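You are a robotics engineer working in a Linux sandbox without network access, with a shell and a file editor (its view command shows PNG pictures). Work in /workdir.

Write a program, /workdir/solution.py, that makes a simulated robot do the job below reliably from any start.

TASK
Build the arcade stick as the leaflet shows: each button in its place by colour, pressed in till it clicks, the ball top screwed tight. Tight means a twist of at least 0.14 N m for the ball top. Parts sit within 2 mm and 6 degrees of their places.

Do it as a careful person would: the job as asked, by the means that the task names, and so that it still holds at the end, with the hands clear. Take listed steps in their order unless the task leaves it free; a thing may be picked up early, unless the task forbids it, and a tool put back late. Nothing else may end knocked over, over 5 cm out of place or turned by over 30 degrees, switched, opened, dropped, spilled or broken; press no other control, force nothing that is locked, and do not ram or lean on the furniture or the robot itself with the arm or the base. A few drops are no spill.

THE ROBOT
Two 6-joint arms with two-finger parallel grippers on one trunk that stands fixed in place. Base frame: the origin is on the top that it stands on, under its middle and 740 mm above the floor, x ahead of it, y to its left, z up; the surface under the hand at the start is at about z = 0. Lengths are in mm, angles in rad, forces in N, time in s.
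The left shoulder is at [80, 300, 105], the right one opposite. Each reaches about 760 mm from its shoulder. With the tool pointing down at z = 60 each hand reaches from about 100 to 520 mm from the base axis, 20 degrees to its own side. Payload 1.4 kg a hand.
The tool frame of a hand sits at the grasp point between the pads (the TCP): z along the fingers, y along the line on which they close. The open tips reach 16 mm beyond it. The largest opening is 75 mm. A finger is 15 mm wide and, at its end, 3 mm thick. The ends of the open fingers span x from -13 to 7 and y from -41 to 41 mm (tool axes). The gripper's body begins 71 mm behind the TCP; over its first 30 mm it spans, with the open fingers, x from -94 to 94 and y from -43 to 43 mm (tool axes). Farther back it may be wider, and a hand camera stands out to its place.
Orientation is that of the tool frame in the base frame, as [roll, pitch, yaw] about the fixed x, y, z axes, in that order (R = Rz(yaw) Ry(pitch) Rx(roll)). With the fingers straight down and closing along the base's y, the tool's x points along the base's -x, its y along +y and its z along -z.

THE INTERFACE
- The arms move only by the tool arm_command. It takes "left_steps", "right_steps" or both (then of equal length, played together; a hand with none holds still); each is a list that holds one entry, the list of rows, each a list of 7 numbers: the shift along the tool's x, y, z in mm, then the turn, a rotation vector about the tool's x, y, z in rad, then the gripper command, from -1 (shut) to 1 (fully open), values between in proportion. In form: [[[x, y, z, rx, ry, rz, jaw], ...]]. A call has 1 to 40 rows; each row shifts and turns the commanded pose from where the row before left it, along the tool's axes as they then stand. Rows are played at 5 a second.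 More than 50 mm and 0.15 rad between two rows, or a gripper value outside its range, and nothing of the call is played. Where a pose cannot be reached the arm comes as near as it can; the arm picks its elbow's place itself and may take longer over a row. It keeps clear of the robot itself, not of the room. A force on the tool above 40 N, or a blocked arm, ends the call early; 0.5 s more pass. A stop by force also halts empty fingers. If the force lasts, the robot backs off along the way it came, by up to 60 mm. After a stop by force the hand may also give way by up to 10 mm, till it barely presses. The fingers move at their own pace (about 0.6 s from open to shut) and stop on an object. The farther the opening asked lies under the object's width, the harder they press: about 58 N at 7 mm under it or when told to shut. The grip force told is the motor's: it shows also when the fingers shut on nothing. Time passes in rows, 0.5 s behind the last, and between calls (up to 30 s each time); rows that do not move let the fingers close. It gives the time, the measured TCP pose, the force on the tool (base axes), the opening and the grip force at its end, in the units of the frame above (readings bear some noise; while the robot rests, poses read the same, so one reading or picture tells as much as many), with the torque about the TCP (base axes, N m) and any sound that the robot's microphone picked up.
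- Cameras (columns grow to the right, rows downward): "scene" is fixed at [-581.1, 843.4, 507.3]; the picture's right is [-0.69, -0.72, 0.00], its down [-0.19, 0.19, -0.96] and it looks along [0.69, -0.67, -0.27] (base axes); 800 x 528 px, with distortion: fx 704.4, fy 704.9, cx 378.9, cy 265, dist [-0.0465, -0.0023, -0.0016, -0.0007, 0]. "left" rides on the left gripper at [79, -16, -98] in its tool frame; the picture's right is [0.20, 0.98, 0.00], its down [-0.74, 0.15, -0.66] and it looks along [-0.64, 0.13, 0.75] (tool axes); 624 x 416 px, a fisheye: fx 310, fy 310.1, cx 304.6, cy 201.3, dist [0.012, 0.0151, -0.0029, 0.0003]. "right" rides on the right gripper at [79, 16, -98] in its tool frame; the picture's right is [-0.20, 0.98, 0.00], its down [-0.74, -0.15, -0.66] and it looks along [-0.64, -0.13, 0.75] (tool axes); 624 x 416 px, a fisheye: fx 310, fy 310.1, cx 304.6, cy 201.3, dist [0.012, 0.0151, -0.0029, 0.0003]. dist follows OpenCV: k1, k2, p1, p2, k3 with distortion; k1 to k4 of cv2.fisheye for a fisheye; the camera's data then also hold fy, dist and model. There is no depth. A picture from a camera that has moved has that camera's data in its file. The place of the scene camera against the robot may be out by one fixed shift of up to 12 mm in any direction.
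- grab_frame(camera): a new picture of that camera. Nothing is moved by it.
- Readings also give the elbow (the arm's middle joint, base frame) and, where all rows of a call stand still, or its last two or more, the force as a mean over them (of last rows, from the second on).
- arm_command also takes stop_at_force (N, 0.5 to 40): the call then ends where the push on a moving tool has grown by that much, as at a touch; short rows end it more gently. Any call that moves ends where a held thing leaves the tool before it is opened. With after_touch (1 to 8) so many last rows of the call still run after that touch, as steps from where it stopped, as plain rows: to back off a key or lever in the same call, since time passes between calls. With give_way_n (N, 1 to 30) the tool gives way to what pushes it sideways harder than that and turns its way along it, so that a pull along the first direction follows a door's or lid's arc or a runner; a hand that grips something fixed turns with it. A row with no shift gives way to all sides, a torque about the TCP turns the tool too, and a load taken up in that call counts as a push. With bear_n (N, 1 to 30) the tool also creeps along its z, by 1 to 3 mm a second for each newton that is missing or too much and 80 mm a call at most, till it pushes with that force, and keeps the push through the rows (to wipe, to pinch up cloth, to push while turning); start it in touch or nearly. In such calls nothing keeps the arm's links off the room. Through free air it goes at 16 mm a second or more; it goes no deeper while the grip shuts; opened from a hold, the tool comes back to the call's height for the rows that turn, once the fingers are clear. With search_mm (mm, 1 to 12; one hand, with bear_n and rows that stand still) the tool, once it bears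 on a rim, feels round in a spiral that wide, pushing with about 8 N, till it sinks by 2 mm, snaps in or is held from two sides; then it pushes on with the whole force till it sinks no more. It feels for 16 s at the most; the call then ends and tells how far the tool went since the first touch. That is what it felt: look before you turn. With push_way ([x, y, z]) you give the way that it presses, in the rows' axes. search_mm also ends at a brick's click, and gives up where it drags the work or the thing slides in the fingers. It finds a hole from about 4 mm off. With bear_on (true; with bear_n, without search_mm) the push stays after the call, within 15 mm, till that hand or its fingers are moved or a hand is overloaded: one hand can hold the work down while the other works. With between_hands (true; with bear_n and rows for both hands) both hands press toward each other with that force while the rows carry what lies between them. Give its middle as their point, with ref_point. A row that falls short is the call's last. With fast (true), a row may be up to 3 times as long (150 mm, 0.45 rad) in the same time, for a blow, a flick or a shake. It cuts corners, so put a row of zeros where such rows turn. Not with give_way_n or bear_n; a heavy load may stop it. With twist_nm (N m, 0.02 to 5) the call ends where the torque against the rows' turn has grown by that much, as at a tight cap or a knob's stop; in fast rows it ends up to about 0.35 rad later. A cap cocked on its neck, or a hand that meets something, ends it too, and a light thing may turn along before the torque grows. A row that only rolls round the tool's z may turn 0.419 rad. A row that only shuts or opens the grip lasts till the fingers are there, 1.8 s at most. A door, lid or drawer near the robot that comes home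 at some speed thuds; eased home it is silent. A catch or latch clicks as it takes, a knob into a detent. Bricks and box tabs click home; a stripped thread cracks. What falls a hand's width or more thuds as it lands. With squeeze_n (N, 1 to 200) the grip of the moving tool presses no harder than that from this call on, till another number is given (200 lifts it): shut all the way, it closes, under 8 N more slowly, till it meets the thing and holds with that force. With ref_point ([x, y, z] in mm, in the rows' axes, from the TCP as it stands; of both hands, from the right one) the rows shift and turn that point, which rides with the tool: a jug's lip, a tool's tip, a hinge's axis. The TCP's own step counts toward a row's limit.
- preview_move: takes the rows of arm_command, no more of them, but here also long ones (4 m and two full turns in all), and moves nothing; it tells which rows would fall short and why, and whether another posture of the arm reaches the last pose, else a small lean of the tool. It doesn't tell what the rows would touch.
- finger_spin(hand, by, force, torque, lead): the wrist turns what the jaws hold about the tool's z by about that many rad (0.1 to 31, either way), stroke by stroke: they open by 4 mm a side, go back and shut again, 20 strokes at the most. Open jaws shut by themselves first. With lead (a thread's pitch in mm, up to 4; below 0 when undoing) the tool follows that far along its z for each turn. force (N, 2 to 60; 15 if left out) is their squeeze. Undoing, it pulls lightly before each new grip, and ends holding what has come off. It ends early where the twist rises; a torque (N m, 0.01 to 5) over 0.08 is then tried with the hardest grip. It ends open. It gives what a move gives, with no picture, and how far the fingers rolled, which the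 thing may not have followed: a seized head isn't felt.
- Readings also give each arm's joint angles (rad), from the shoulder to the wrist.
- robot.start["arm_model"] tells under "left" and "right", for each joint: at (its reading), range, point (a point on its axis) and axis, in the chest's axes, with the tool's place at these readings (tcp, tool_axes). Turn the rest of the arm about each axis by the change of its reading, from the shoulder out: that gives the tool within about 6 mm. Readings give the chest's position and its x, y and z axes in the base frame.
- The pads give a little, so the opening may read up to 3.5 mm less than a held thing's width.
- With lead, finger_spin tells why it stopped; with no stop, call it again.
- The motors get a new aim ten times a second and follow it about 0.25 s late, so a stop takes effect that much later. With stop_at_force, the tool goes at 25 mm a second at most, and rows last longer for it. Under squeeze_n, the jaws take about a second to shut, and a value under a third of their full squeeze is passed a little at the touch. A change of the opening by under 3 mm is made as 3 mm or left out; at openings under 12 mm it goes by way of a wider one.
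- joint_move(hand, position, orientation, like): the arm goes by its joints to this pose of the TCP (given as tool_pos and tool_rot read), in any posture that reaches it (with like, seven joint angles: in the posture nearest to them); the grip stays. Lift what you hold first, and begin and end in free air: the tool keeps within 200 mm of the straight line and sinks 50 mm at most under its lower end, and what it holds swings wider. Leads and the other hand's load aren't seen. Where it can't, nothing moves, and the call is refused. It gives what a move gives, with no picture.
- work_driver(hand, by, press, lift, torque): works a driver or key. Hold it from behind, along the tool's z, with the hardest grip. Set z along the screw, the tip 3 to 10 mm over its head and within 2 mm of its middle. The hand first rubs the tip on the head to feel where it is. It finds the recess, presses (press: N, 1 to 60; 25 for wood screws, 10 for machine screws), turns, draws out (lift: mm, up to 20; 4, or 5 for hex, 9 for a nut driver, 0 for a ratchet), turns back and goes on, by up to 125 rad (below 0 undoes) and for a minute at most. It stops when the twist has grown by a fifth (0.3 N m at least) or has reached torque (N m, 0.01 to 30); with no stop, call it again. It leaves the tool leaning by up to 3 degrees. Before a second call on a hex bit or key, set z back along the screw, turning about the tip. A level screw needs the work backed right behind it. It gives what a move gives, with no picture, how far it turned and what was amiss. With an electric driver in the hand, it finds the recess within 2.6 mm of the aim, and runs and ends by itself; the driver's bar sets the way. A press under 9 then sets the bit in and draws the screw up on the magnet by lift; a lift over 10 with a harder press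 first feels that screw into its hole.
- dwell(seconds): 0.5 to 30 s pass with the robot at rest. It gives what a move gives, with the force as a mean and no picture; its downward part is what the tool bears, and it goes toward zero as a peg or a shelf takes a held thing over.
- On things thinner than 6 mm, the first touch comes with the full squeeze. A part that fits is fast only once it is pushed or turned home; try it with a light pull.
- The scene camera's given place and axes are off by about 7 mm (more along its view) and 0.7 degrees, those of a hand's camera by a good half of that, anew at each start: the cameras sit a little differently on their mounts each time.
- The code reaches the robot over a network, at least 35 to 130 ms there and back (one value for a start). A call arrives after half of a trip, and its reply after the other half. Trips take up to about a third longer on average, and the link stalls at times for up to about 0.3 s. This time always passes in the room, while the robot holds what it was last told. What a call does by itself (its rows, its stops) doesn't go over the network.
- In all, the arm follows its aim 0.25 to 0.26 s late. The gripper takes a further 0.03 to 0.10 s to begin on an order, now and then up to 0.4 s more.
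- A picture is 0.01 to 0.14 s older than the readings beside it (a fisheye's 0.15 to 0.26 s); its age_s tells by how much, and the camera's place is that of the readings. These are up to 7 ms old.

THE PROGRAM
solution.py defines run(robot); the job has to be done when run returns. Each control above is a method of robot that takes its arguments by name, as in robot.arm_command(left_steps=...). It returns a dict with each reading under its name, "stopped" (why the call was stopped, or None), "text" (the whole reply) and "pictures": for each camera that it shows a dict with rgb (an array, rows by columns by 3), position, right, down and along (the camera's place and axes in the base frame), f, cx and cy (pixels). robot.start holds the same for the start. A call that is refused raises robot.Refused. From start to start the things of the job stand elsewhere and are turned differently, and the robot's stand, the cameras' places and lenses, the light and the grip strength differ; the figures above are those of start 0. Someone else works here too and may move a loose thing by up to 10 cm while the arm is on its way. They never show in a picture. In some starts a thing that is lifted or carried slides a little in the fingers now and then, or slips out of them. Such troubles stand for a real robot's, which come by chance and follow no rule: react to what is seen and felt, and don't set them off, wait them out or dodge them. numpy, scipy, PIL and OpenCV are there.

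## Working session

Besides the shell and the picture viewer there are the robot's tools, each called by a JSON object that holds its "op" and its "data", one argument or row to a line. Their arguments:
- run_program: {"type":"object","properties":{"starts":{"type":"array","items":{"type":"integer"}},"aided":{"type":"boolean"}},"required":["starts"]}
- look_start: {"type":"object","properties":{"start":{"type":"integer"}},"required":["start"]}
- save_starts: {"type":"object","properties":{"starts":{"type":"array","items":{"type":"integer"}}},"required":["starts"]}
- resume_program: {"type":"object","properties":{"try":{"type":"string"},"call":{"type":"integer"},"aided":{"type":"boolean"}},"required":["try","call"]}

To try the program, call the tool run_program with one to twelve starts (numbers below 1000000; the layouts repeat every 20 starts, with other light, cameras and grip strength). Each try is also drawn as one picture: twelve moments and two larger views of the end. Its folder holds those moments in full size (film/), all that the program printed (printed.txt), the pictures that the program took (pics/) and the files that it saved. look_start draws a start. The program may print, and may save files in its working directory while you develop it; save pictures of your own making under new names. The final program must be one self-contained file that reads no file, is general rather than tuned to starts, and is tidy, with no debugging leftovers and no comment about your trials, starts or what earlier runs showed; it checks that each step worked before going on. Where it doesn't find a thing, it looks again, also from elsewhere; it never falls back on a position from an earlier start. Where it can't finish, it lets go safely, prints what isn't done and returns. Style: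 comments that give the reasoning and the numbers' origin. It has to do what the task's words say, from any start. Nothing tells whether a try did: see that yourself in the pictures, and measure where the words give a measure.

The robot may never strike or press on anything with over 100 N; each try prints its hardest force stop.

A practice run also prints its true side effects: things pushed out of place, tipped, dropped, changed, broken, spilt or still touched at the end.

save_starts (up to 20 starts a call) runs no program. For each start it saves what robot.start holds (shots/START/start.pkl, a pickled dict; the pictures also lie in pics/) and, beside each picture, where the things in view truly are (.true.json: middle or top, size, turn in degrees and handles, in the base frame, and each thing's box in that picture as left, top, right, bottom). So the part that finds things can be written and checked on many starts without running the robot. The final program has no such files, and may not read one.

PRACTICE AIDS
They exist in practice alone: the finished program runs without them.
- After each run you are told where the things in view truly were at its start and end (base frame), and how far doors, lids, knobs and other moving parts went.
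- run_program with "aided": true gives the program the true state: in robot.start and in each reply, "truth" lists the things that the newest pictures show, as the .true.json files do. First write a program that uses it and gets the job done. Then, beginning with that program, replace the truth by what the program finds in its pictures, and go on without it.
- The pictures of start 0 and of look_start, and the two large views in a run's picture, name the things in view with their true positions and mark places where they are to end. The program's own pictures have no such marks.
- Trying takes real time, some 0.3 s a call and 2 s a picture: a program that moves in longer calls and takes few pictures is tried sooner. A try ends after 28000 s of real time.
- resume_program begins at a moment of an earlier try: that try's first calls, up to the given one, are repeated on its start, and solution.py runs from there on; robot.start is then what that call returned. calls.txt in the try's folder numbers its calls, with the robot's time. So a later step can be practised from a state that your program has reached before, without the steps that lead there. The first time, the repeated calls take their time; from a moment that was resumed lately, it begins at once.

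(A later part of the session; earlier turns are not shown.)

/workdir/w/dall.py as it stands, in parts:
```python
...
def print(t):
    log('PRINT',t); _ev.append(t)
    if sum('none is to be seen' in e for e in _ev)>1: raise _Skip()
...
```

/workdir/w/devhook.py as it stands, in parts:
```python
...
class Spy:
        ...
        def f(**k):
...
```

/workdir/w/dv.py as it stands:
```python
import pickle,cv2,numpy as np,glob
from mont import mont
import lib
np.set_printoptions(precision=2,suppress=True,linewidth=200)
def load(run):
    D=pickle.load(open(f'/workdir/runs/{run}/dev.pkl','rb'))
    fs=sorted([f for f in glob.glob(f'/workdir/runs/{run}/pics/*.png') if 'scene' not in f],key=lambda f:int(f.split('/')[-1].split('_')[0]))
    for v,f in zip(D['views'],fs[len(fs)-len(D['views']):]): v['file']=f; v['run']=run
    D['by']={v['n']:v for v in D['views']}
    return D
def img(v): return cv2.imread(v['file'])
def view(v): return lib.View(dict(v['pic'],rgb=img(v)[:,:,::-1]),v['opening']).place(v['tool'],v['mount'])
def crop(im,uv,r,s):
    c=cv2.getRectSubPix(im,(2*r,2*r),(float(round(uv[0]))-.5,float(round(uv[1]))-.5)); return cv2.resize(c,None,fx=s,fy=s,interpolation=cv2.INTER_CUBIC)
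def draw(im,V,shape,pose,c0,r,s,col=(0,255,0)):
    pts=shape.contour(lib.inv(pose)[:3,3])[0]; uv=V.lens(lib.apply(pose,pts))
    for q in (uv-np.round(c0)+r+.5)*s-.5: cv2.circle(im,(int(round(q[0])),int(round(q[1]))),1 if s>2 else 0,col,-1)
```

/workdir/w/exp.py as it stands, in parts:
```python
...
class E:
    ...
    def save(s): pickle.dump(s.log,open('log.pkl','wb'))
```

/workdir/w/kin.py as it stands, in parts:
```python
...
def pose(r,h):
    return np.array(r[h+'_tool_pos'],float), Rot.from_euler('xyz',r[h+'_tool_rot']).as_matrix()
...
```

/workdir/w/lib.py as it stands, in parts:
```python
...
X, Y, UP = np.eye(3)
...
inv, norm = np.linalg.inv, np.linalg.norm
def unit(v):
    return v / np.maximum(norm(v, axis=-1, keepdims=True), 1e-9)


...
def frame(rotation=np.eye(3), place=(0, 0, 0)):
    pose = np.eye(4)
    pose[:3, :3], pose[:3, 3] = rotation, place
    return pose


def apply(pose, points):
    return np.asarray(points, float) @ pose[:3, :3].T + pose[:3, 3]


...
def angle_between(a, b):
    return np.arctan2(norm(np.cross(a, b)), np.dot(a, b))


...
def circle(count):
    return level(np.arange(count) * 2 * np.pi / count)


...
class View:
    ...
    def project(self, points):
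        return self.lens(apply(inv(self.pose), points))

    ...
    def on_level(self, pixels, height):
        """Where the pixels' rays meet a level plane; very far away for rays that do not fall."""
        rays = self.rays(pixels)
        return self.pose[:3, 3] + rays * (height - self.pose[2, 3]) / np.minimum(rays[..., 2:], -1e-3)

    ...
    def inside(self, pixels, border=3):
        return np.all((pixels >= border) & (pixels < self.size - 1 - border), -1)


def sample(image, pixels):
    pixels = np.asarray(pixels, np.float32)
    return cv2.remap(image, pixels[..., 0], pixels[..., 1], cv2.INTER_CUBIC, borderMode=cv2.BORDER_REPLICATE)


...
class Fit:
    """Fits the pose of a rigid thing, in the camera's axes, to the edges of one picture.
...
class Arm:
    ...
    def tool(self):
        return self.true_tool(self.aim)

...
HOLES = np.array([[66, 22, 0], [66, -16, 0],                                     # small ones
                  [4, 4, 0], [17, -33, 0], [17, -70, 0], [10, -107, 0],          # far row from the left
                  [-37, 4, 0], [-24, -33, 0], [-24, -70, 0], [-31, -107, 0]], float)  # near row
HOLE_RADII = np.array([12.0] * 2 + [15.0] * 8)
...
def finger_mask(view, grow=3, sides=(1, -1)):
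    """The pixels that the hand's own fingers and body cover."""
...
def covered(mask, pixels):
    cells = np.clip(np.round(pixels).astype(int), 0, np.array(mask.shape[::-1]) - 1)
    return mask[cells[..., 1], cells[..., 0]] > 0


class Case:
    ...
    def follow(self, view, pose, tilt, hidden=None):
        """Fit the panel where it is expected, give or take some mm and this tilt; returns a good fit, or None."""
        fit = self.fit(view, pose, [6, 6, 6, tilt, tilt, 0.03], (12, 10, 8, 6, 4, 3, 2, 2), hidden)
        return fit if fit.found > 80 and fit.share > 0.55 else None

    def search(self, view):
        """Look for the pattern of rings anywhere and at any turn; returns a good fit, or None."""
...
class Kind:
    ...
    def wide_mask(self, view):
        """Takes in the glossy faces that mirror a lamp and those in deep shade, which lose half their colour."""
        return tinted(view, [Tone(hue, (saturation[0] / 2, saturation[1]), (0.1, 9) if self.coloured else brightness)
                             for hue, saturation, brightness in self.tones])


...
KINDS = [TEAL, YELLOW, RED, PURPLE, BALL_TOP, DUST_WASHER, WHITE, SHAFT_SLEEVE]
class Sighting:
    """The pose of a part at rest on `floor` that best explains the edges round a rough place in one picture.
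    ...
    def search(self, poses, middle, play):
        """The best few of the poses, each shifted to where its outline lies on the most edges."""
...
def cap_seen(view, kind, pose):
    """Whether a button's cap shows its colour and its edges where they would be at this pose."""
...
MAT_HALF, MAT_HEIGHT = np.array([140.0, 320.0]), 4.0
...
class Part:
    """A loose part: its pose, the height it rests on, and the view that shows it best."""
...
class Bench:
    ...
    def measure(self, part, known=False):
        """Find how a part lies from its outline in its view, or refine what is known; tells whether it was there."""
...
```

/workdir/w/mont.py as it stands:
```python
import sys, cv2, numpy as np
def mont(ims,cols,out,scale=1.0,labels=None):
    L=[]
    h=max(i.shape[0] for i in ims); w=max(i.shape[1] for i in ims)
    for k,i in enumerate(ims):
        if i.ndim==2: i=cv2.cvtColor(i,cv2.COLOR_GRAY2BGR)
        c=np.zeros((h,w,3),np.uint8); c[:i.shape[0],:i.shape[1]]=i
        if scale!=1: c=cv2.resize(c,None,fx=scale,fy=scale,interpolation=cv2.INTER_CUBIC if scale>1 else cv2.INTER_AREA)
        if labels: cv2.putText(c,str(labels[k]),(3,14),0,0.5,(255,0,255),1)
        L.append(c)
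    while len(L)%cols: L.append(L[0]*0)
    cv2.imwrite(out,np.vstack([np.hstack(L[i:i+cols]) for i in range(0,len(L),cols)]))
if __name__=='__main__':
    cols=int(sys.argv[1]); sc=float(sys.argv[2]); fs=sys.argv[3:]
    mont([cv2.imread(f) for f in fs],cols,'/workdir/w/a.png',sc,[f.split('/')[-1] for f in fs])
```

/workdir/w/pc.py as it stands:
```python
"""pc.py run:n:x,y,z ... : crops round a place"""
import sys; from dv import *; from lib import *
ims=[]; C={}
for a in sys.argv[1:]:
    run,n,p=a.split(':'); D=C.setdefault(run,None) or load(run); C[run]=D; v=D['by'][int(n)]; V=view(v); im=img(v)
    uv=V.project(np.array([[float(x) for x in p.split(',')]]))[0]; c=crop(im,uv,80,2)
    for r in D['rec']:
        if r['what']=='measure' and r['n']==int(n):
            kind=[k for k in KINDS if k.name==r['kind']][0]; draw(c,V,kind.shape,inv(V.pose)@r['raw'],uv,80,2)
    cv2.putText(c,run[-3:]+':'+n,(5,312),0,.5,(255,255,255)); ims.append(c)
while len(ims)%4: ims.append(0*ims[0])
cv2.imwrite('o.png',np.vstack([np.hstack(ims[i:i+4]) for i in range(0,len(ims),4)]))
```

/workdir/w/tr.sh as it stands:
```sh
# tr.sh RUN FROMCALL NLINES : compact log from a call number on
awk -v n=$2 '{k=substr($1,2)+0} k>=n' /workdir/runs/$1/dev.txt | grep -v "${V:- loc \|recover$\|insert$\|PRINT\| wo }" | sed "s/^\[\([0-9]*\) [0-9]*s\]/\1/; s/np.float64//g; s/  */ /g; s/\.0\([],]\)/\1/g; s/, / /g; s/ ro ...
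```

```bash
cd /workdir; export V="recover$\|insert$\|PRINT\| wo \|> arm\|TROUBLE"; for a in "154 292 8" "154 455 12" "151 180 12" "153 432 13"; do set -- $a; echo $1; W=95 sh w/tr.sh 024_start$1 $2 $3 | sed '/in_place/q'; done
```

```text
154
292 grip 31.8 moved [1.1 -0 0] 0.46 [0.7 -0 17.5] [-0.39 -0 -0.92] F [-0.5 0.2 -1.3]
292 travel L [302 -121 100] pitch 0.40 j6 -0.5
294 loc 0.47 foot [0.5 1.6 9.8] slid [-0 -0 0.3] tilt 0/16 err [2.6 0.6 -3] Fz -1.4
296 loc 0.42 foot [1.6 0.5 8] slid [-0 -0.1 -0.4] tilt 0/15 err [2.5 0.5 -3.8] Fz -0.4
298 loc 0.39 foot [-1.7 -0.3 2.5] slid [-0 -0.1 0.2] tilt 0/16 err [2.4 0.7 -2.3] Fz -1.4
300 loc 0.38 foot [0.1 -0.1 4.5] slid [-0 -0.1 0.1] tilt 0/16 err [3.1 0.9 -3.4] Fz 0.4
304 travel L [301 -119 95] pitch 0.30 j6 -0.5
306 in_place False [ 11. -110. 9.]
154
458 travel R [252 -21 95] pitch 0.30 j6 0.1
460 in_place True [-37. 4. -7.]
151
181 in_place False [66. 22. -8.]
153
433 in_place False [ 4. 4. -8.]
```

```bash
cd /workdir; export V="recover$\|insert$\|PRINT\| wo \|> arm\|TROUBLE"; for a in "154 465 12" "151 184 14" "153 436 14"; do set -- $a; echo $1; W=95 sh w/tr.sh 024_start$1 $2 $3 | sed '/in_place/q'; done; cd w; python3 pc.py 024_start154:287:434,283,18 024_start154:289:434,283,18 024_start154:323:302,-122,65 024_start154:347:302,-122,65 && echo ok
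```

```text
154
466 meas purpl v466 d153 True 1.02 [252 -222 19] tilt 30/0 err [5.6 -2.5 -0.9]
468 meas purpl v468 d136 True 1.18 [249 -223 18] tilt 18/0 err [3.3 -0.4 -1.9]
471 grip 31.9 moved [-1.9 0.5 -0] 0.48 [3.3 0.5 15.6] [-0.18 -0 -0.98] F [0.2 0 -1.5]
471 travel R [269 -52 98] pitch 0.19 j6 -0.1
473 loc 0.54 foot [-1.4 0.4 12.6] slid [-0.1 0.1 -0.5] tilt 0/20 err [2.2 -0.4 -3.3] Fz 0.1
475 loc 0.47 foot [0.5 -0.1 5.7] slid [-0.1 0.1 -0.4] tilt 0/20 err [1.9 -0.1 -3.1] Fz 0.2
477 loc 0.42 foot [0.9 -0.8 -5.9] slid [-0.2 -0.1 -0.4] tilt 0/20 err [1.5 -0.1 -3.8] Fz 5.5
479 travel R [263 -57 94] pitch 0.30 j6 -0.1
481 in_place False [-20. -32. 9.]
151
185 meas white v185 d172 True 1.21 [383 290 20] tilt 1/0 err [-0.8 0.8 0.4]
187 meas white v187 d145 True 1.23 [382 290 20] tilt 1/0 err [-1.4 0.8 0.4]
190 grip 25.2 moved [0.7 -0.1 -0] 0.88 [0.8 -0.1 16] [-0.2 0 -0.98] F [0.7 0.1 -1.1]
190 travel L [422 18 98] pitch 0.20 j6 0.4
192 loc 0.50 foot [1.5 0.7 8.7] slid [-0 -0 0.4] tilt 0/0 err [-0.4 0.3 0.9] Fz -1.2
194 loc 0.44 foot [-1.1 -0.1 5.3] slid [-0 0 0.4] tilt 0/0 err [-0.1 0.2 0.5] Fz -0.4
196 loc 0.48 foot [0.7 0.2 5.8] slid [-0 0 0.4] tilt 0/0 err [-0.3 -0.1 0.9] Fz 0.5
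200 travel L [418 20 95] pitch 0.30 j6 0.4
202 in_place False [ 66. -16. -7.]
153
437 meas teal v437 d143 False 0.89 [494 229 18] tilt 87/85 err [-2.8 -1.6 1.8]
440 grip 31.2 moved [0.1 0 0.6] 0.84 [-8.1 0 13.3] [0.78 0 -0.62] F [0.6 0.8 -2]
440 travel L [307 -70 98] pitch -0.90 j6 -1.6
442 loc 0.49 foot [1.8 2 11.9] slid [0.6 0 -0.1] tilt 0/8 err [2.3 -0.3 2] Fz 0.7
444 loc 0.57 foot [0.9 0.3 7.1] slid [0.8 0 0] tilt 0/8 err [1.8 0 2.2] Fz -0.4
446 loc 0.38 foot [-1 -0.4 5.4] slid [0.7 0.1 0] tilt 0/8 err [2.1 -0.1 2.6] Fz 0.0
448 loc 0.63 foot [1.1 -0.1 4.4] slid [1 -0.1 0] tilt 0/8 err [2 -0.4 2.6] Fz -0.1
450 loc 0.38 foot [-0.7 -0.8 3.3] slid [0.7 0 0] tilt 0/8 err [2.5 -0.5 2.5] Fz 0.0
454 travel L [305 -65 94] pitch 0.30 j6 0.4
456 in_place False [ -35. -107. 10.]
ok
```

View /workdir/w/o.png

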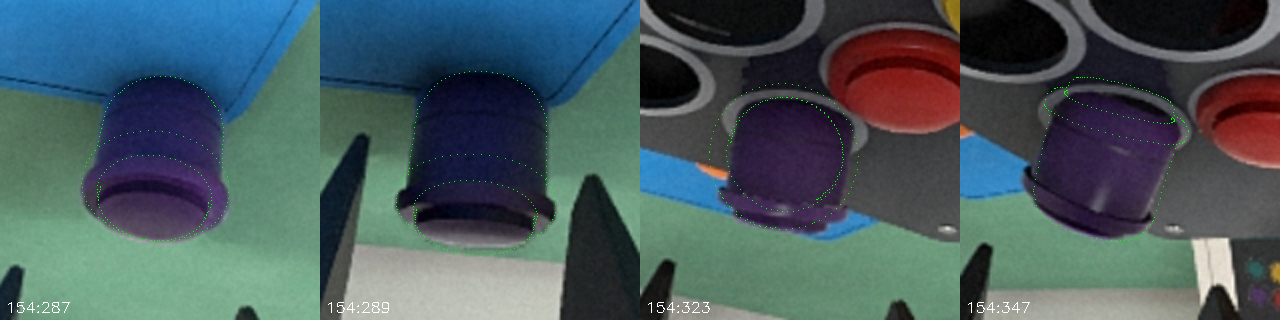

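```bash
cd /workdir; sed -n 72,135p src/20_view.py; export V=" loc \|recover$\|insert$\|PRINT\| wo \|> arm"; sh w/tr.sh 024_start151 203 24 | cut -c1-90
```

```text
def differing(before, after):
    return norm(after - before, axis=-1)


def find_edges(view, pixels, normals, reach, contrast):
    """How far along each normal the best edge lies (px), and its contrast; nearer edges are preferred."""
    offsets, rows = np.arange(-reach - 2.5, reach + 2.51, 0.5), np.arange(len(pixels))
    light = np.maximum(sample(view.light, pixels[:, None] + offsets[None, :, None] * normals[:, None]), 0)
    colours, steps, offsets = 255 * light ** (1 / GAMMA), light[:, 4:] - light[:, :-4], offsets[2:-2]
    strength = contrast(colours[:, :-4], colours[:, 4:])
    rough = 3 + np.argmax((strength * (1 - 0.5 * (offsets / reach) ** 2))[:, 3:-3], 1)
    # The lens blurs light, not grey levels, in which bright things look half a pixel too large.
    rise = np.sum(steps * steps[rows, rough][:, None], -1)
    best = rough - 2 + np.argmax(rise[rows[:, None], rough[:, None] + np.arange(-2, 3)], 1)
    low, peak, high = (rise[rows, best + k] for k in (-1, 0, 1))
    vertex = np.clip(0.5 * (low - high) / np.minimum(low - 2 * peak + high, -1e-12), -1, 1)
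    return offsets[best] + 0.5 * vertex, strength[rows, rough]


class Fit:
    """Fits the pose of a rigid thing, in the camera's axes, to the edges of one picture.

    edges(pose) gives, in the thing's own axes, the points of its visible edges, their tangents and
    the side that they face, and the contrast function that is high across them. `spread` tells how far
    (mm and rad, along the guess's axes) the pose may lie from the guess; `reaches` are the search
    lengths (px) of the rounds.
    """
    LEAST_CONTRAST = 10  # grey levels over two pixels, about three times the cameras' grain
    EDGE_ERROR = 0.8     # px; more than one edge's scatter, since neighbouring edges err together

    def __init__(self, view, edges, guess, spread, reaches, start=None):
        self.pose = guess if start is None else start
        self.found, self.share = 0, 0.0
        prior = np.diag(np.asarray(spread, float) ** -2)
        self.knowledge = np.zeros((6, 6))
        for reach in reaches:
            points, tangents, facing, contrast = edges(self.pose)
            if len(points) < 8:
                self.found, self.share = 0, 0.0
                return
            pixels = view.lens(apply(self.pose, points))
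            normals = unit(view.lens(apply(self.pose, points + 0.05 * tangents)) - pixels)[:, ::-1] * [-1, 1]
            outward = view.lens(apply(self.pose, points + 0.05 * facing)) - pixels
            normals *= np.sign(np.sum(normals * outward, 1))[:, None]
            offsets, strength = find_edges(view, pixels, normals, reach, contrast)
            seen = pixels + offsets[:, None] * normals
            usable = (strength > self.LEAST_CONTRAST) & view.inside(pixels)

            def misses(pose):
                return np.sum((view.lens(apply(pose, points)) - seen) * normals, 1)

            for _ in range(3):
                miss = misses(self.pose)
                slope = np.stack([misses(self.pose @ twist(d)) - miss for d in 1e-4 * np.eye(6)], 1) / 1e-4
                weight = usable / (1 + (miss / (0.3 * reach)) ** 2) ** 2 / self.EDGE_ERROR ** 2
                self.knowledge = slope.T @ (slope * weight[:, None])
                pull = slope.T @ (weight * miss) + prior @ step_between(guess, self.pose)
                self.pose = self.pose @ twist(-np.linalg.solve(self.knowledge + prior, pull))
            self.found = int(np.sum(usable & (np.abs(misses(self.pose)) < 1)))
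            self.share = self.found / max(np.sum(view.inside(pixels)), 1)
215 travel L [423 25 95] pitch 0.30 j6 -0.6
217 in_place False [ 66. -16. -7.]
217 SEARCH
235 meas white v235 d353 True 1.36 [418 10 72] tilt 28/0 err [-1.9 10.2 23.2]
243 travel R [408 5 116] pitch 0.78 roll -0.03 j6 -0.2
245 meas white v245 d154 False 0.45 [418 10 72] tilt 27/0 err [-9.7 -3.6 23.2]
245 travel R [408 5 116] pitch 0.78 roll -0.03 j6 -0.2
247 meas white v247 d155 False 0.37 [418 10 72] tilt 35/0 err [-9.7 -3.6 23.2]
249 meas white v249 d144 False 0.04 [418 10 72] tilt 30/0 err [-9.7 -3.7 23.2]
252 TROUBLE in pick_up the jaws stand at 0 mm
257 meas white v257 d351 True 1.40 [418 11 72] tilt 28/0 err [-0.9 9.5 23.2]
265 travel R [420 13 95] pitch 0.30 j6 0.1
267 in_place True [ 66. -16. -7.]
267 travel R [420 13 87] pitch 0.30 j6 0.1
271 pressed
271 ===== teal button 2 t 433.7
271 meas teal v62 d210 True 1.36 [467 222 20] tilt 1/0 err [-0.2 1.9 -0.1]
271 meas teal v183 d169 True 1.64 [374 225 20] tilt 6/0 err [-0.2 0.7 0.1]
272 travel L [371 225 68] pitch 0.20 roll 0.01 j6 -0.0
274 meas teal v274 d170 True 1.47 [374 224 21] tilt 0/0 err [-0.8 0.2 0.5]
276 meas teal v276 d148 True 1.57 [373 225 20] tilt 0/0 err [-1.5 0.4 0.5]
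279 grip 31.7 moved [0.7 -0.2 0.1] 0.74 [-0.8 -0.2 18.4] [-0.2 0 -0.98] F [0.2 0.1 -0.7]
279 travel L [360 41 101] pitch 0.20 j6 -0.1
287 travel L [358 43 95] pitch 0.30 j6 -0.1
```

```bash
cd /workdir/w; cat > h4.py <<'EOF'
"""cap_seen statistics over recorded in_place views"""
from dv import *; from lib import *; import lib,glob,os
cv2.setNumThreads(1)
F=lib.Fit; last=[]
class G(F):
    def __init__(s,*a,**k): super().__init__(*a,**k); last[:]=[s]
lib.Fit=G
if not os.path.exists('/tmp/ip.pkl'):
    S=[]
    for d in sorted(glob.glob('../runs/02[34]_*')+glob.glob('../runs/018_*')):
        run=d.split('/')[-1]; D=load(run); C=Case(); C.pose=D['case']; tc=None
        for v in D['views']:
            for t in v['truth']:
                if 'case' in t['name']: tc=np.r_[t['centre'][:2],56]
            if 'in_place' in v['where'] and v['tag'][1] is not None:
                name,h=v['tag']; C.filled=set(range(h)); f=C.follow(view(v),C.pose,.003) or C.search(view(v))
                if f: S.append((run,{k:x for k,x in v.items() if k!='truth'},f.case,any(name in t['name'] and norm(t['centre']-tc-HOLES[h]+7.5*UP)<3 for t in v['truth'])))
    pickle.dump(S,open('/tmp/ip.pkl','wb'))
R=[]
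for run,v,case,true in pickle.load(open('/tmp/ip.pkl','rb')):
    name,h=v['tag']; kind=[k for k in KINDS if k.name==name][0]; V=view(v); pose=case@frame(place=HOLES[h]+9*UP+kind.shape.foot)
    s=cap_seen(V,kind,pose); px=V.project(apply(pose,-kind.shape.foot+7*circle(24)-[[2*UP],[8*UP]])); c=covered(kind.wide_mask(V),px).mean(1); b=np.median(sample(V.tones[2],px),1)
    R.append((name[:3],true,s,*c,*b,last[0].share))
    if s!=true: print(run,v['n'],name[:3],true,c,b,round(last[0].share,2))
for n in ('whi','pur','tea','red','yel'):
    for t in (True,False):
        A=np.array([r[3:] for r in R if r[0]==n and r[1]==t]); print(n,t,len(A),np.percentile(A,0 if t else 100,0),np.percentile(A,10 if t else 90,0))
EOF
cat > h5.py <<'EOF'
"""replay of the unknown-axis measurements of buttons from close by: h5.py half"""
from dv import *; from lib import *; import lib,glob,os,sys
cv2.setNumThreads(1)
if not os.path.exists('/tmp/ms.pkl'):
    S=[]
    for d in sorted(glob.glob('../runs/02[34]_*')+glob.glob('../runs/018_*')):
        run=d.split('/')[-1]; D=load(run); seen=set()
        for r in D['rec']:
            if r['what']=='measure' and 'button' in r['kind'] and r['true'] is not None:
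                v=D['by'][r['n']]; p=apply(r['case'],r['true']); e=(v['tool']@v['mount'])[:3,3]-p; key=(r['kind'],*np.round(p/10))
                if norm(p-r['pose'][:3,3])<14 and norm(e)<200 and unit(e)[2]>.56 and v['tool'][2,3]-p[2]>28 and key not in seen: seen.add(key); S.append((run,{k:x for k,x in v.items() if k!='truth'},r,p))
    pickle.dump(S,open('/tmp/ms.pkl','wb'))
S=pickle.load(open('/tmp/ms.pkl','rb')); bad=[]
for run,v,r,p in S[int(sys.argv[1])::int(sys.argv[2])]:
    kind=[k for k in KINDS if k.name==r['kind']][0]; B=Bench(); B.case.pose=B.mat=r['case']; V=view(v)
    P=Part(kind,V.on_level(V.project(p),r['floor']+16),r['floor'],V,0); B.measure(P); t=np.degrees(angle_between(P.pose[:3,2],UP))
    if abs(t-r['tilt'])>6.5 or not P.sure: bad.append(f"{run[1:3]}/{run[9:]}:{r['n']} {kind.name[:3]} {t:.0f}/{r['tilt']} m{P.match:.2f}")
print(len(S),len(bad),' | '.join(bad))
EOF
export OMP_NUM_THREADS=1 OPENBLAS_NUM_THREADS=1; (python3 h4.py > /tmp/o4 2>&1 & time python3 h5.py 0 1 > /tmp/o5 2>&1; wait); cat /tmp/o4 /tmp/o5
```

```text
024_start151 202 whi True [0. 0.] [1.86 1.83] 0.81
024_start151 217 whi True [0. 0.] [1.95 1.76] 0.7
whi True 61 [0.   0.   0.95 0.63 0.65] [1.   0.46 1.06 0.75 0.72]
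whi False 43 [0.62 0.   0.74 0.24 0.52] [0.46 0.   0.6  0.19 0.39]
pur True 57 [1.   1.   0.62 0.55 0.54] [1.   1.   0.67 0.63 0.69]
pur False 39 [1.   1.   0.58 0.55 0.43] [1.   1.   0.44 0.44 0.37]
tea True 54 [1.   0.88 0.63 0.53 0.58] [1.   1.   0.75 0.68 0.68]
tea False 16 [1.   1.   0.79 0.82 0.38] [1.   0.77 0.49 0.39 0.33]
red True 57 [1.   1.   0.69 0.43 0.62] [1.   1.   0.8  0.74 0.71]
red False 38 [0.88 1.   0.93 0.96 0.45] [0.   0.   0.13 0.12 0.42]
yel True 55 [1.   1.   0.9  0.89 0.62] [1.   1.   1.02 0.99 0.73]
yel False 30 [0.   0.   0.12 0.1  0.48] [0.   0.   0.11 0.1  0.4 ]
400 78 18/101:210 pur 10/17 m1.43 | 18/106:85 tea 8/0 m1.47 | 18/106:110 tea 0/17 m1.53 | 18/106:87 red 22/0 m1.22 | 18/106:297 tea 167/0 m0.96 | 18/111:112 tea 7/0 m1.23 | 18/111:249 pur 8/0 m1.21 | 18/112:109 tea 8/0 m1.37 | 18/112:210 pur 163/0 m0.95 | 18/113:62 tea 7/0 m1.29 | 18/113:160 red 26/0 m1.34 | 18/113:136 pur 7/0 m1.41 | 18/113:237 tea 7/0 m1.28 | 18/114:95 tea 7/0 m1.26 | 18/114:230 pur 19/0 m1.32 | 18/114:307 tea 92/85 m1.45 | 18/115:158 red 7/0 m1.90 | 18/116:62 whi 10/0 m1.26 | 18/116:62 tea 8/0 m1.20 | 18/116:118 red 12/0 m1.43 | 18/116:193 red 9/0 m1.20 | 18/116:142 pur 7/0 m1.28 | 18/118:85 tea 7/0 m1.36 | 18/118:110 tea 21/14 m1.32 | 18/118:136 yel 9/0 m1.46 | 23/143:321 pur 168/180 m1.59 | 23/144:405 red 12/0 m1.31 | 23/144:405 pur 7/0 m1.27 | 23/145:188 pur 13/0 m1.08 | 23/147:133 tea 15/0 m1.28 | 23/148:62 tea 7/0 m1.25 | 23/148:62 red 7/0 m1.16 | 23/148:192 pur 8/15 m1.32 | 23/148:279 pur 93/85 m0.99 | 23/148:289 pur 96/85 m1.51 | 23/148:366 pur 95/85 m1.58 | 23/149:221 yel 94/85 m1.86 | 23/149:492 pur 18/0 m1.77 | 23/149:610 yel 13/0 m1.94 | 24/150:88 whi 94/86 m1.48 | 24/150:130 whi 95/85 m1.74 | 24/150:114 tea 13/0 m0.95 | 24/150:314 red 0/15 m1.50 | 24/150:435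 red 94/85 m1.56 | 24/150:472 red 17/0 m1.78 | 24/150:570 pur 94/85 m1.31 | 24/150:712 tea 95/85 m1.32 | 24/151:62 whi 0/0 m1.14 | 24/151:542 yel 7/0 m1.56 | 24/151:644 tea 93/85 m1.28 | 24/151:656 tea 94/85 m1.30 | 24/152:107 whi 10/91 m1.31 | 24/152:62 red 14/0 m1.18 | 24/153:191 red 19/0 m1.21 | 24/153:341 tea 8/0 m1.09 | 24/154:64 tea 7/0 m1.30 | 24/154:164 pur 21/0 m1.41 | 24/154:188 pur 47/0 m0.99 | 24/154:377 pur 0/35 m0.33 | 24/154:405 pur 86/30 m1.42 | 24/154:499 pur 88/35 m1.39 | 24/154:701 tea 7/0 m1.44 | 24/155:300 red 13/0 m1.77 | 24/156:141 tea 9/0 m1.24 | 24/156:225 yel 8/0 m1.59 | 24/156:282 red 22/0 m1.38 | 24/157:515 tea 92/85 m1.22 | 24/158:166 tea 0/14 m1.16 | 24/158:213 yel 8/0 m1.51 | 24/158:87 red 7/0 m1.23 | 24/158:166 pur 10/0 m1.18 | 24/158:286 pur 163/0 m1.33 | 24/158:381 pur 100/85 m1.35 | 24/158:447 pur 7/0 m1.25 | 24/159:295 pur 19/12 m1.54 | 24/159:371 pur 178/168 m1.64 | 24/159:447 pur 0/85 m0.86 | 24/159:683 pur 13/0 m1.35
real	2m20.658s
user	3m15.571s
sys	0m3.751s
```

```bash
cd /workdir/w; cat > h6.py <<'EOF'
from dv import *; from lib import *; import lib,sys
cv2.setNumThreads(1)
_s=Sighting.search; last={}
def s2(s,poses,m,play):
    r=_s(s,poses,m,play); last['b']=max(map(s.refine,r),key=lambda f:f.score)
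    f=Fit(s.view,s.edges,_s(s,poses[:1],m,play)[0],[4,4,4,.015,.015,.01],(5,4,3,2,2,2)); f.score=f.found*(1-.4/max(f.share,.01)); last['u']=f; raise StopIteration
Sighting.search=s2; out=[]
for run,v,r,p in pickle.load(open('/tmp/ms.pkl','rb')):
    kind=[k for k in KINDS if k.name==r['kind']][0]; B=Bench(); B.case.pose=B.mat=r['case']; V=view(v)
    P=Part(kind,V.on_level(V.project(p),r['floor']+16),r['floor'],V,0)
    try: B.measure(P)
    except StopIteration: pass
    b,u=last['b'],last['u']; out.append((r['tilt'],np.degrees(angle_between((V.pose@b.pose)[:3,2],UP)),b.score,u.score,b.share,u.share,np.max(np.abs(r['true'][:2])-MAT_HALF),norm((V.tool[:3,3]-p)[:2])))
np.save('/tmp/tilt.npy',out)
EOF
cat > h7.py <<'EOF'
from dv import *; from lib import *
seen={}
for run,v,case,true in pickle.load(open('/tmp/ip.pkl','rb')):
    name,h=v['tag']
    if true and 'white' in name and (run,v['h']) not in seen:
        V=view(v); cap=np.median(sample(V.rgb,V.project(apply(case,HOLES[h]+7*UP+6*circle(24)))[None])[0],0)
        px=V.project(apply(case,np.vstack([c+(r+1.7)*circle(20) for c,r in zip(HOLES,HOLE_RADII)]))); px=px[V.inside(px)&~covered(finger_mask(V),px)]
        ring=np.median(sample(V.rgb,px[None])[0],0); seen[run,v['h']]=np.r_[(cap/cap[1])[[0,2]],(ring/ring[1])[[0,2]]]
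A=np.array(list(seen.values())); print(len(A)); print('cap r,b | ring r,b'); print(np.percentile(A,[0,10,50,90,100],0)); print(np.percentile(A[:,:2]/A[:,2:],[0,10,50,90,100],0).T); print([(k,x) for k,x in seen.items() if '151' in k[0]])
EOF
export OMP_NUM_THREADS=1 OPENBLAS_NUM_THREADS=1; (python3 h7.py > /tmp/o4 2>&1 & python3 h6.py > /tmp/o5 2>&1; wait); cat /tmp/o4 /tmp/o5; python3 - <<'EOF'
import numpy as np
np.set_printoptions(precision=2,suppress=True,linewidth=200)
A=np.load('/tmp/tilt.npy'); f=lambda M:' | '.join(f'{a[0]:.0f}/{a[1]:.0f} {a[2]:.0f},{a[3]:.0f} b{a[6]:.0f}' for a in M)
T=A[A[:,7]<20]; print(len(T))
print('upright, misjudged:',f(T[(T[:,0]<2)&(T[:,1]>5)]))
print('leaning:',f(T[(T[:,0]>2)&(T[:,0]<40)]))
print('upside:',f(T[(T[:,0]>150)]))
print('others misjudged:',f(A[(A[:,7]>20)&(A[:,0]<2)&(A[:,1]>11)]))
EOF
```

```text
56
cap r,b | ring r,b
[[0.92 0.92 0.91 0.96]
 [0.96 0.95 0.94 1.  ]
 [1.   0.99 0.97 1.04]
 [1.04 1.02 1.02 1.07]
 [1.12 1.06 1.09 1.12]]
[[1.   1.02 1.02 1.04 1.05]
 [0.91 0.92 0.96 0.97 0.97]]
[(('024_start151', 'right'), array([1.02, 0.95, 0.97, 1.03], dtype=float32)), (('024_start151', 'left'), array([1.12, 0.93, 1.09, 0.96], dtype=float32))]
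287
upright, misjudged: 0/5 28,44 b-95 | 0/167 15,39 b56 | 0/7 37,69 b-31 | 0/8 21,49 b-27 | 0/163 4,36 b-88 | 0/26 39,39 b-25 | 0/19 40,51 b-97 | 0/7 53,65 b-25 | 0/10 60,69 b-37 | 0/9 26,23 b-64 | 0/9 51,79 b-65 | 0/5 57,70 b-12 | 0/12 29,24 b-71 | 0/15 45,51 b-122 | 0/6 48,71 b-95 | 0/18 57,50 b58 | 0/13 98,96 b161 | 0/5 62,82 b-14 | 0/17 81,74 b60 | 0/7 46,15 b-70 | 0/19 27,22 b-25 | 0/7 60,49 b-103 | 0/13 46,26 b-25 | 0/8 56,66 b-20 | 0/22 28,9 b-65 | 0/5 68,71 b-36 | 0/6 61,78 b-125 | 0/5 46,68 b-13 | 0/8 46,74 b-65 | 0/163 31,41 b-13 | 0/7 19,45 b56 | 0/13 76,70 b68
leaning: 17/10 34,-3 b6 | 19/19 56,-1 b5 | 17/3 29,27 b6 | 15/15 60,44 b6 | 14/21 38,16 b7 | 18/13 27,10 b5 | 12/12 91,20 b9 | 19/19 76,24 b5 | 16/16 81,9 b6 | 13/9 60,30 b9 | 21/20 32,15 b4 | 11/10 58,15 b11 | 15/8 56,37 b6 | 12/17 64,27 b10 | 15/2 34,25 b6 | 35/23 41,12 b-128 | 30/86 30,-6 b-126 | 35/88 28,14 b-120 | 14/2 25,20 b7 | 18/13 69,36 b5 | 12/19 59,19 b9
upside: 180/178 39,11 b53 | 180/168 48,-15 b-81 | 180/179 50,-3 b-70 | 168/178 48,11 b37 | 180/178 48,12 b65 | 180/179 48,24 b-24
others misjudged: 0/22 13,10 b-65 | 0/12 21,22 b-65 | 0/13 24,51 b-95 | 0/13 53,76 b-105 | 0/14 49,76 b-98 | 0/21 29,40 b-6 | 0/47 21,54 b-97
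```

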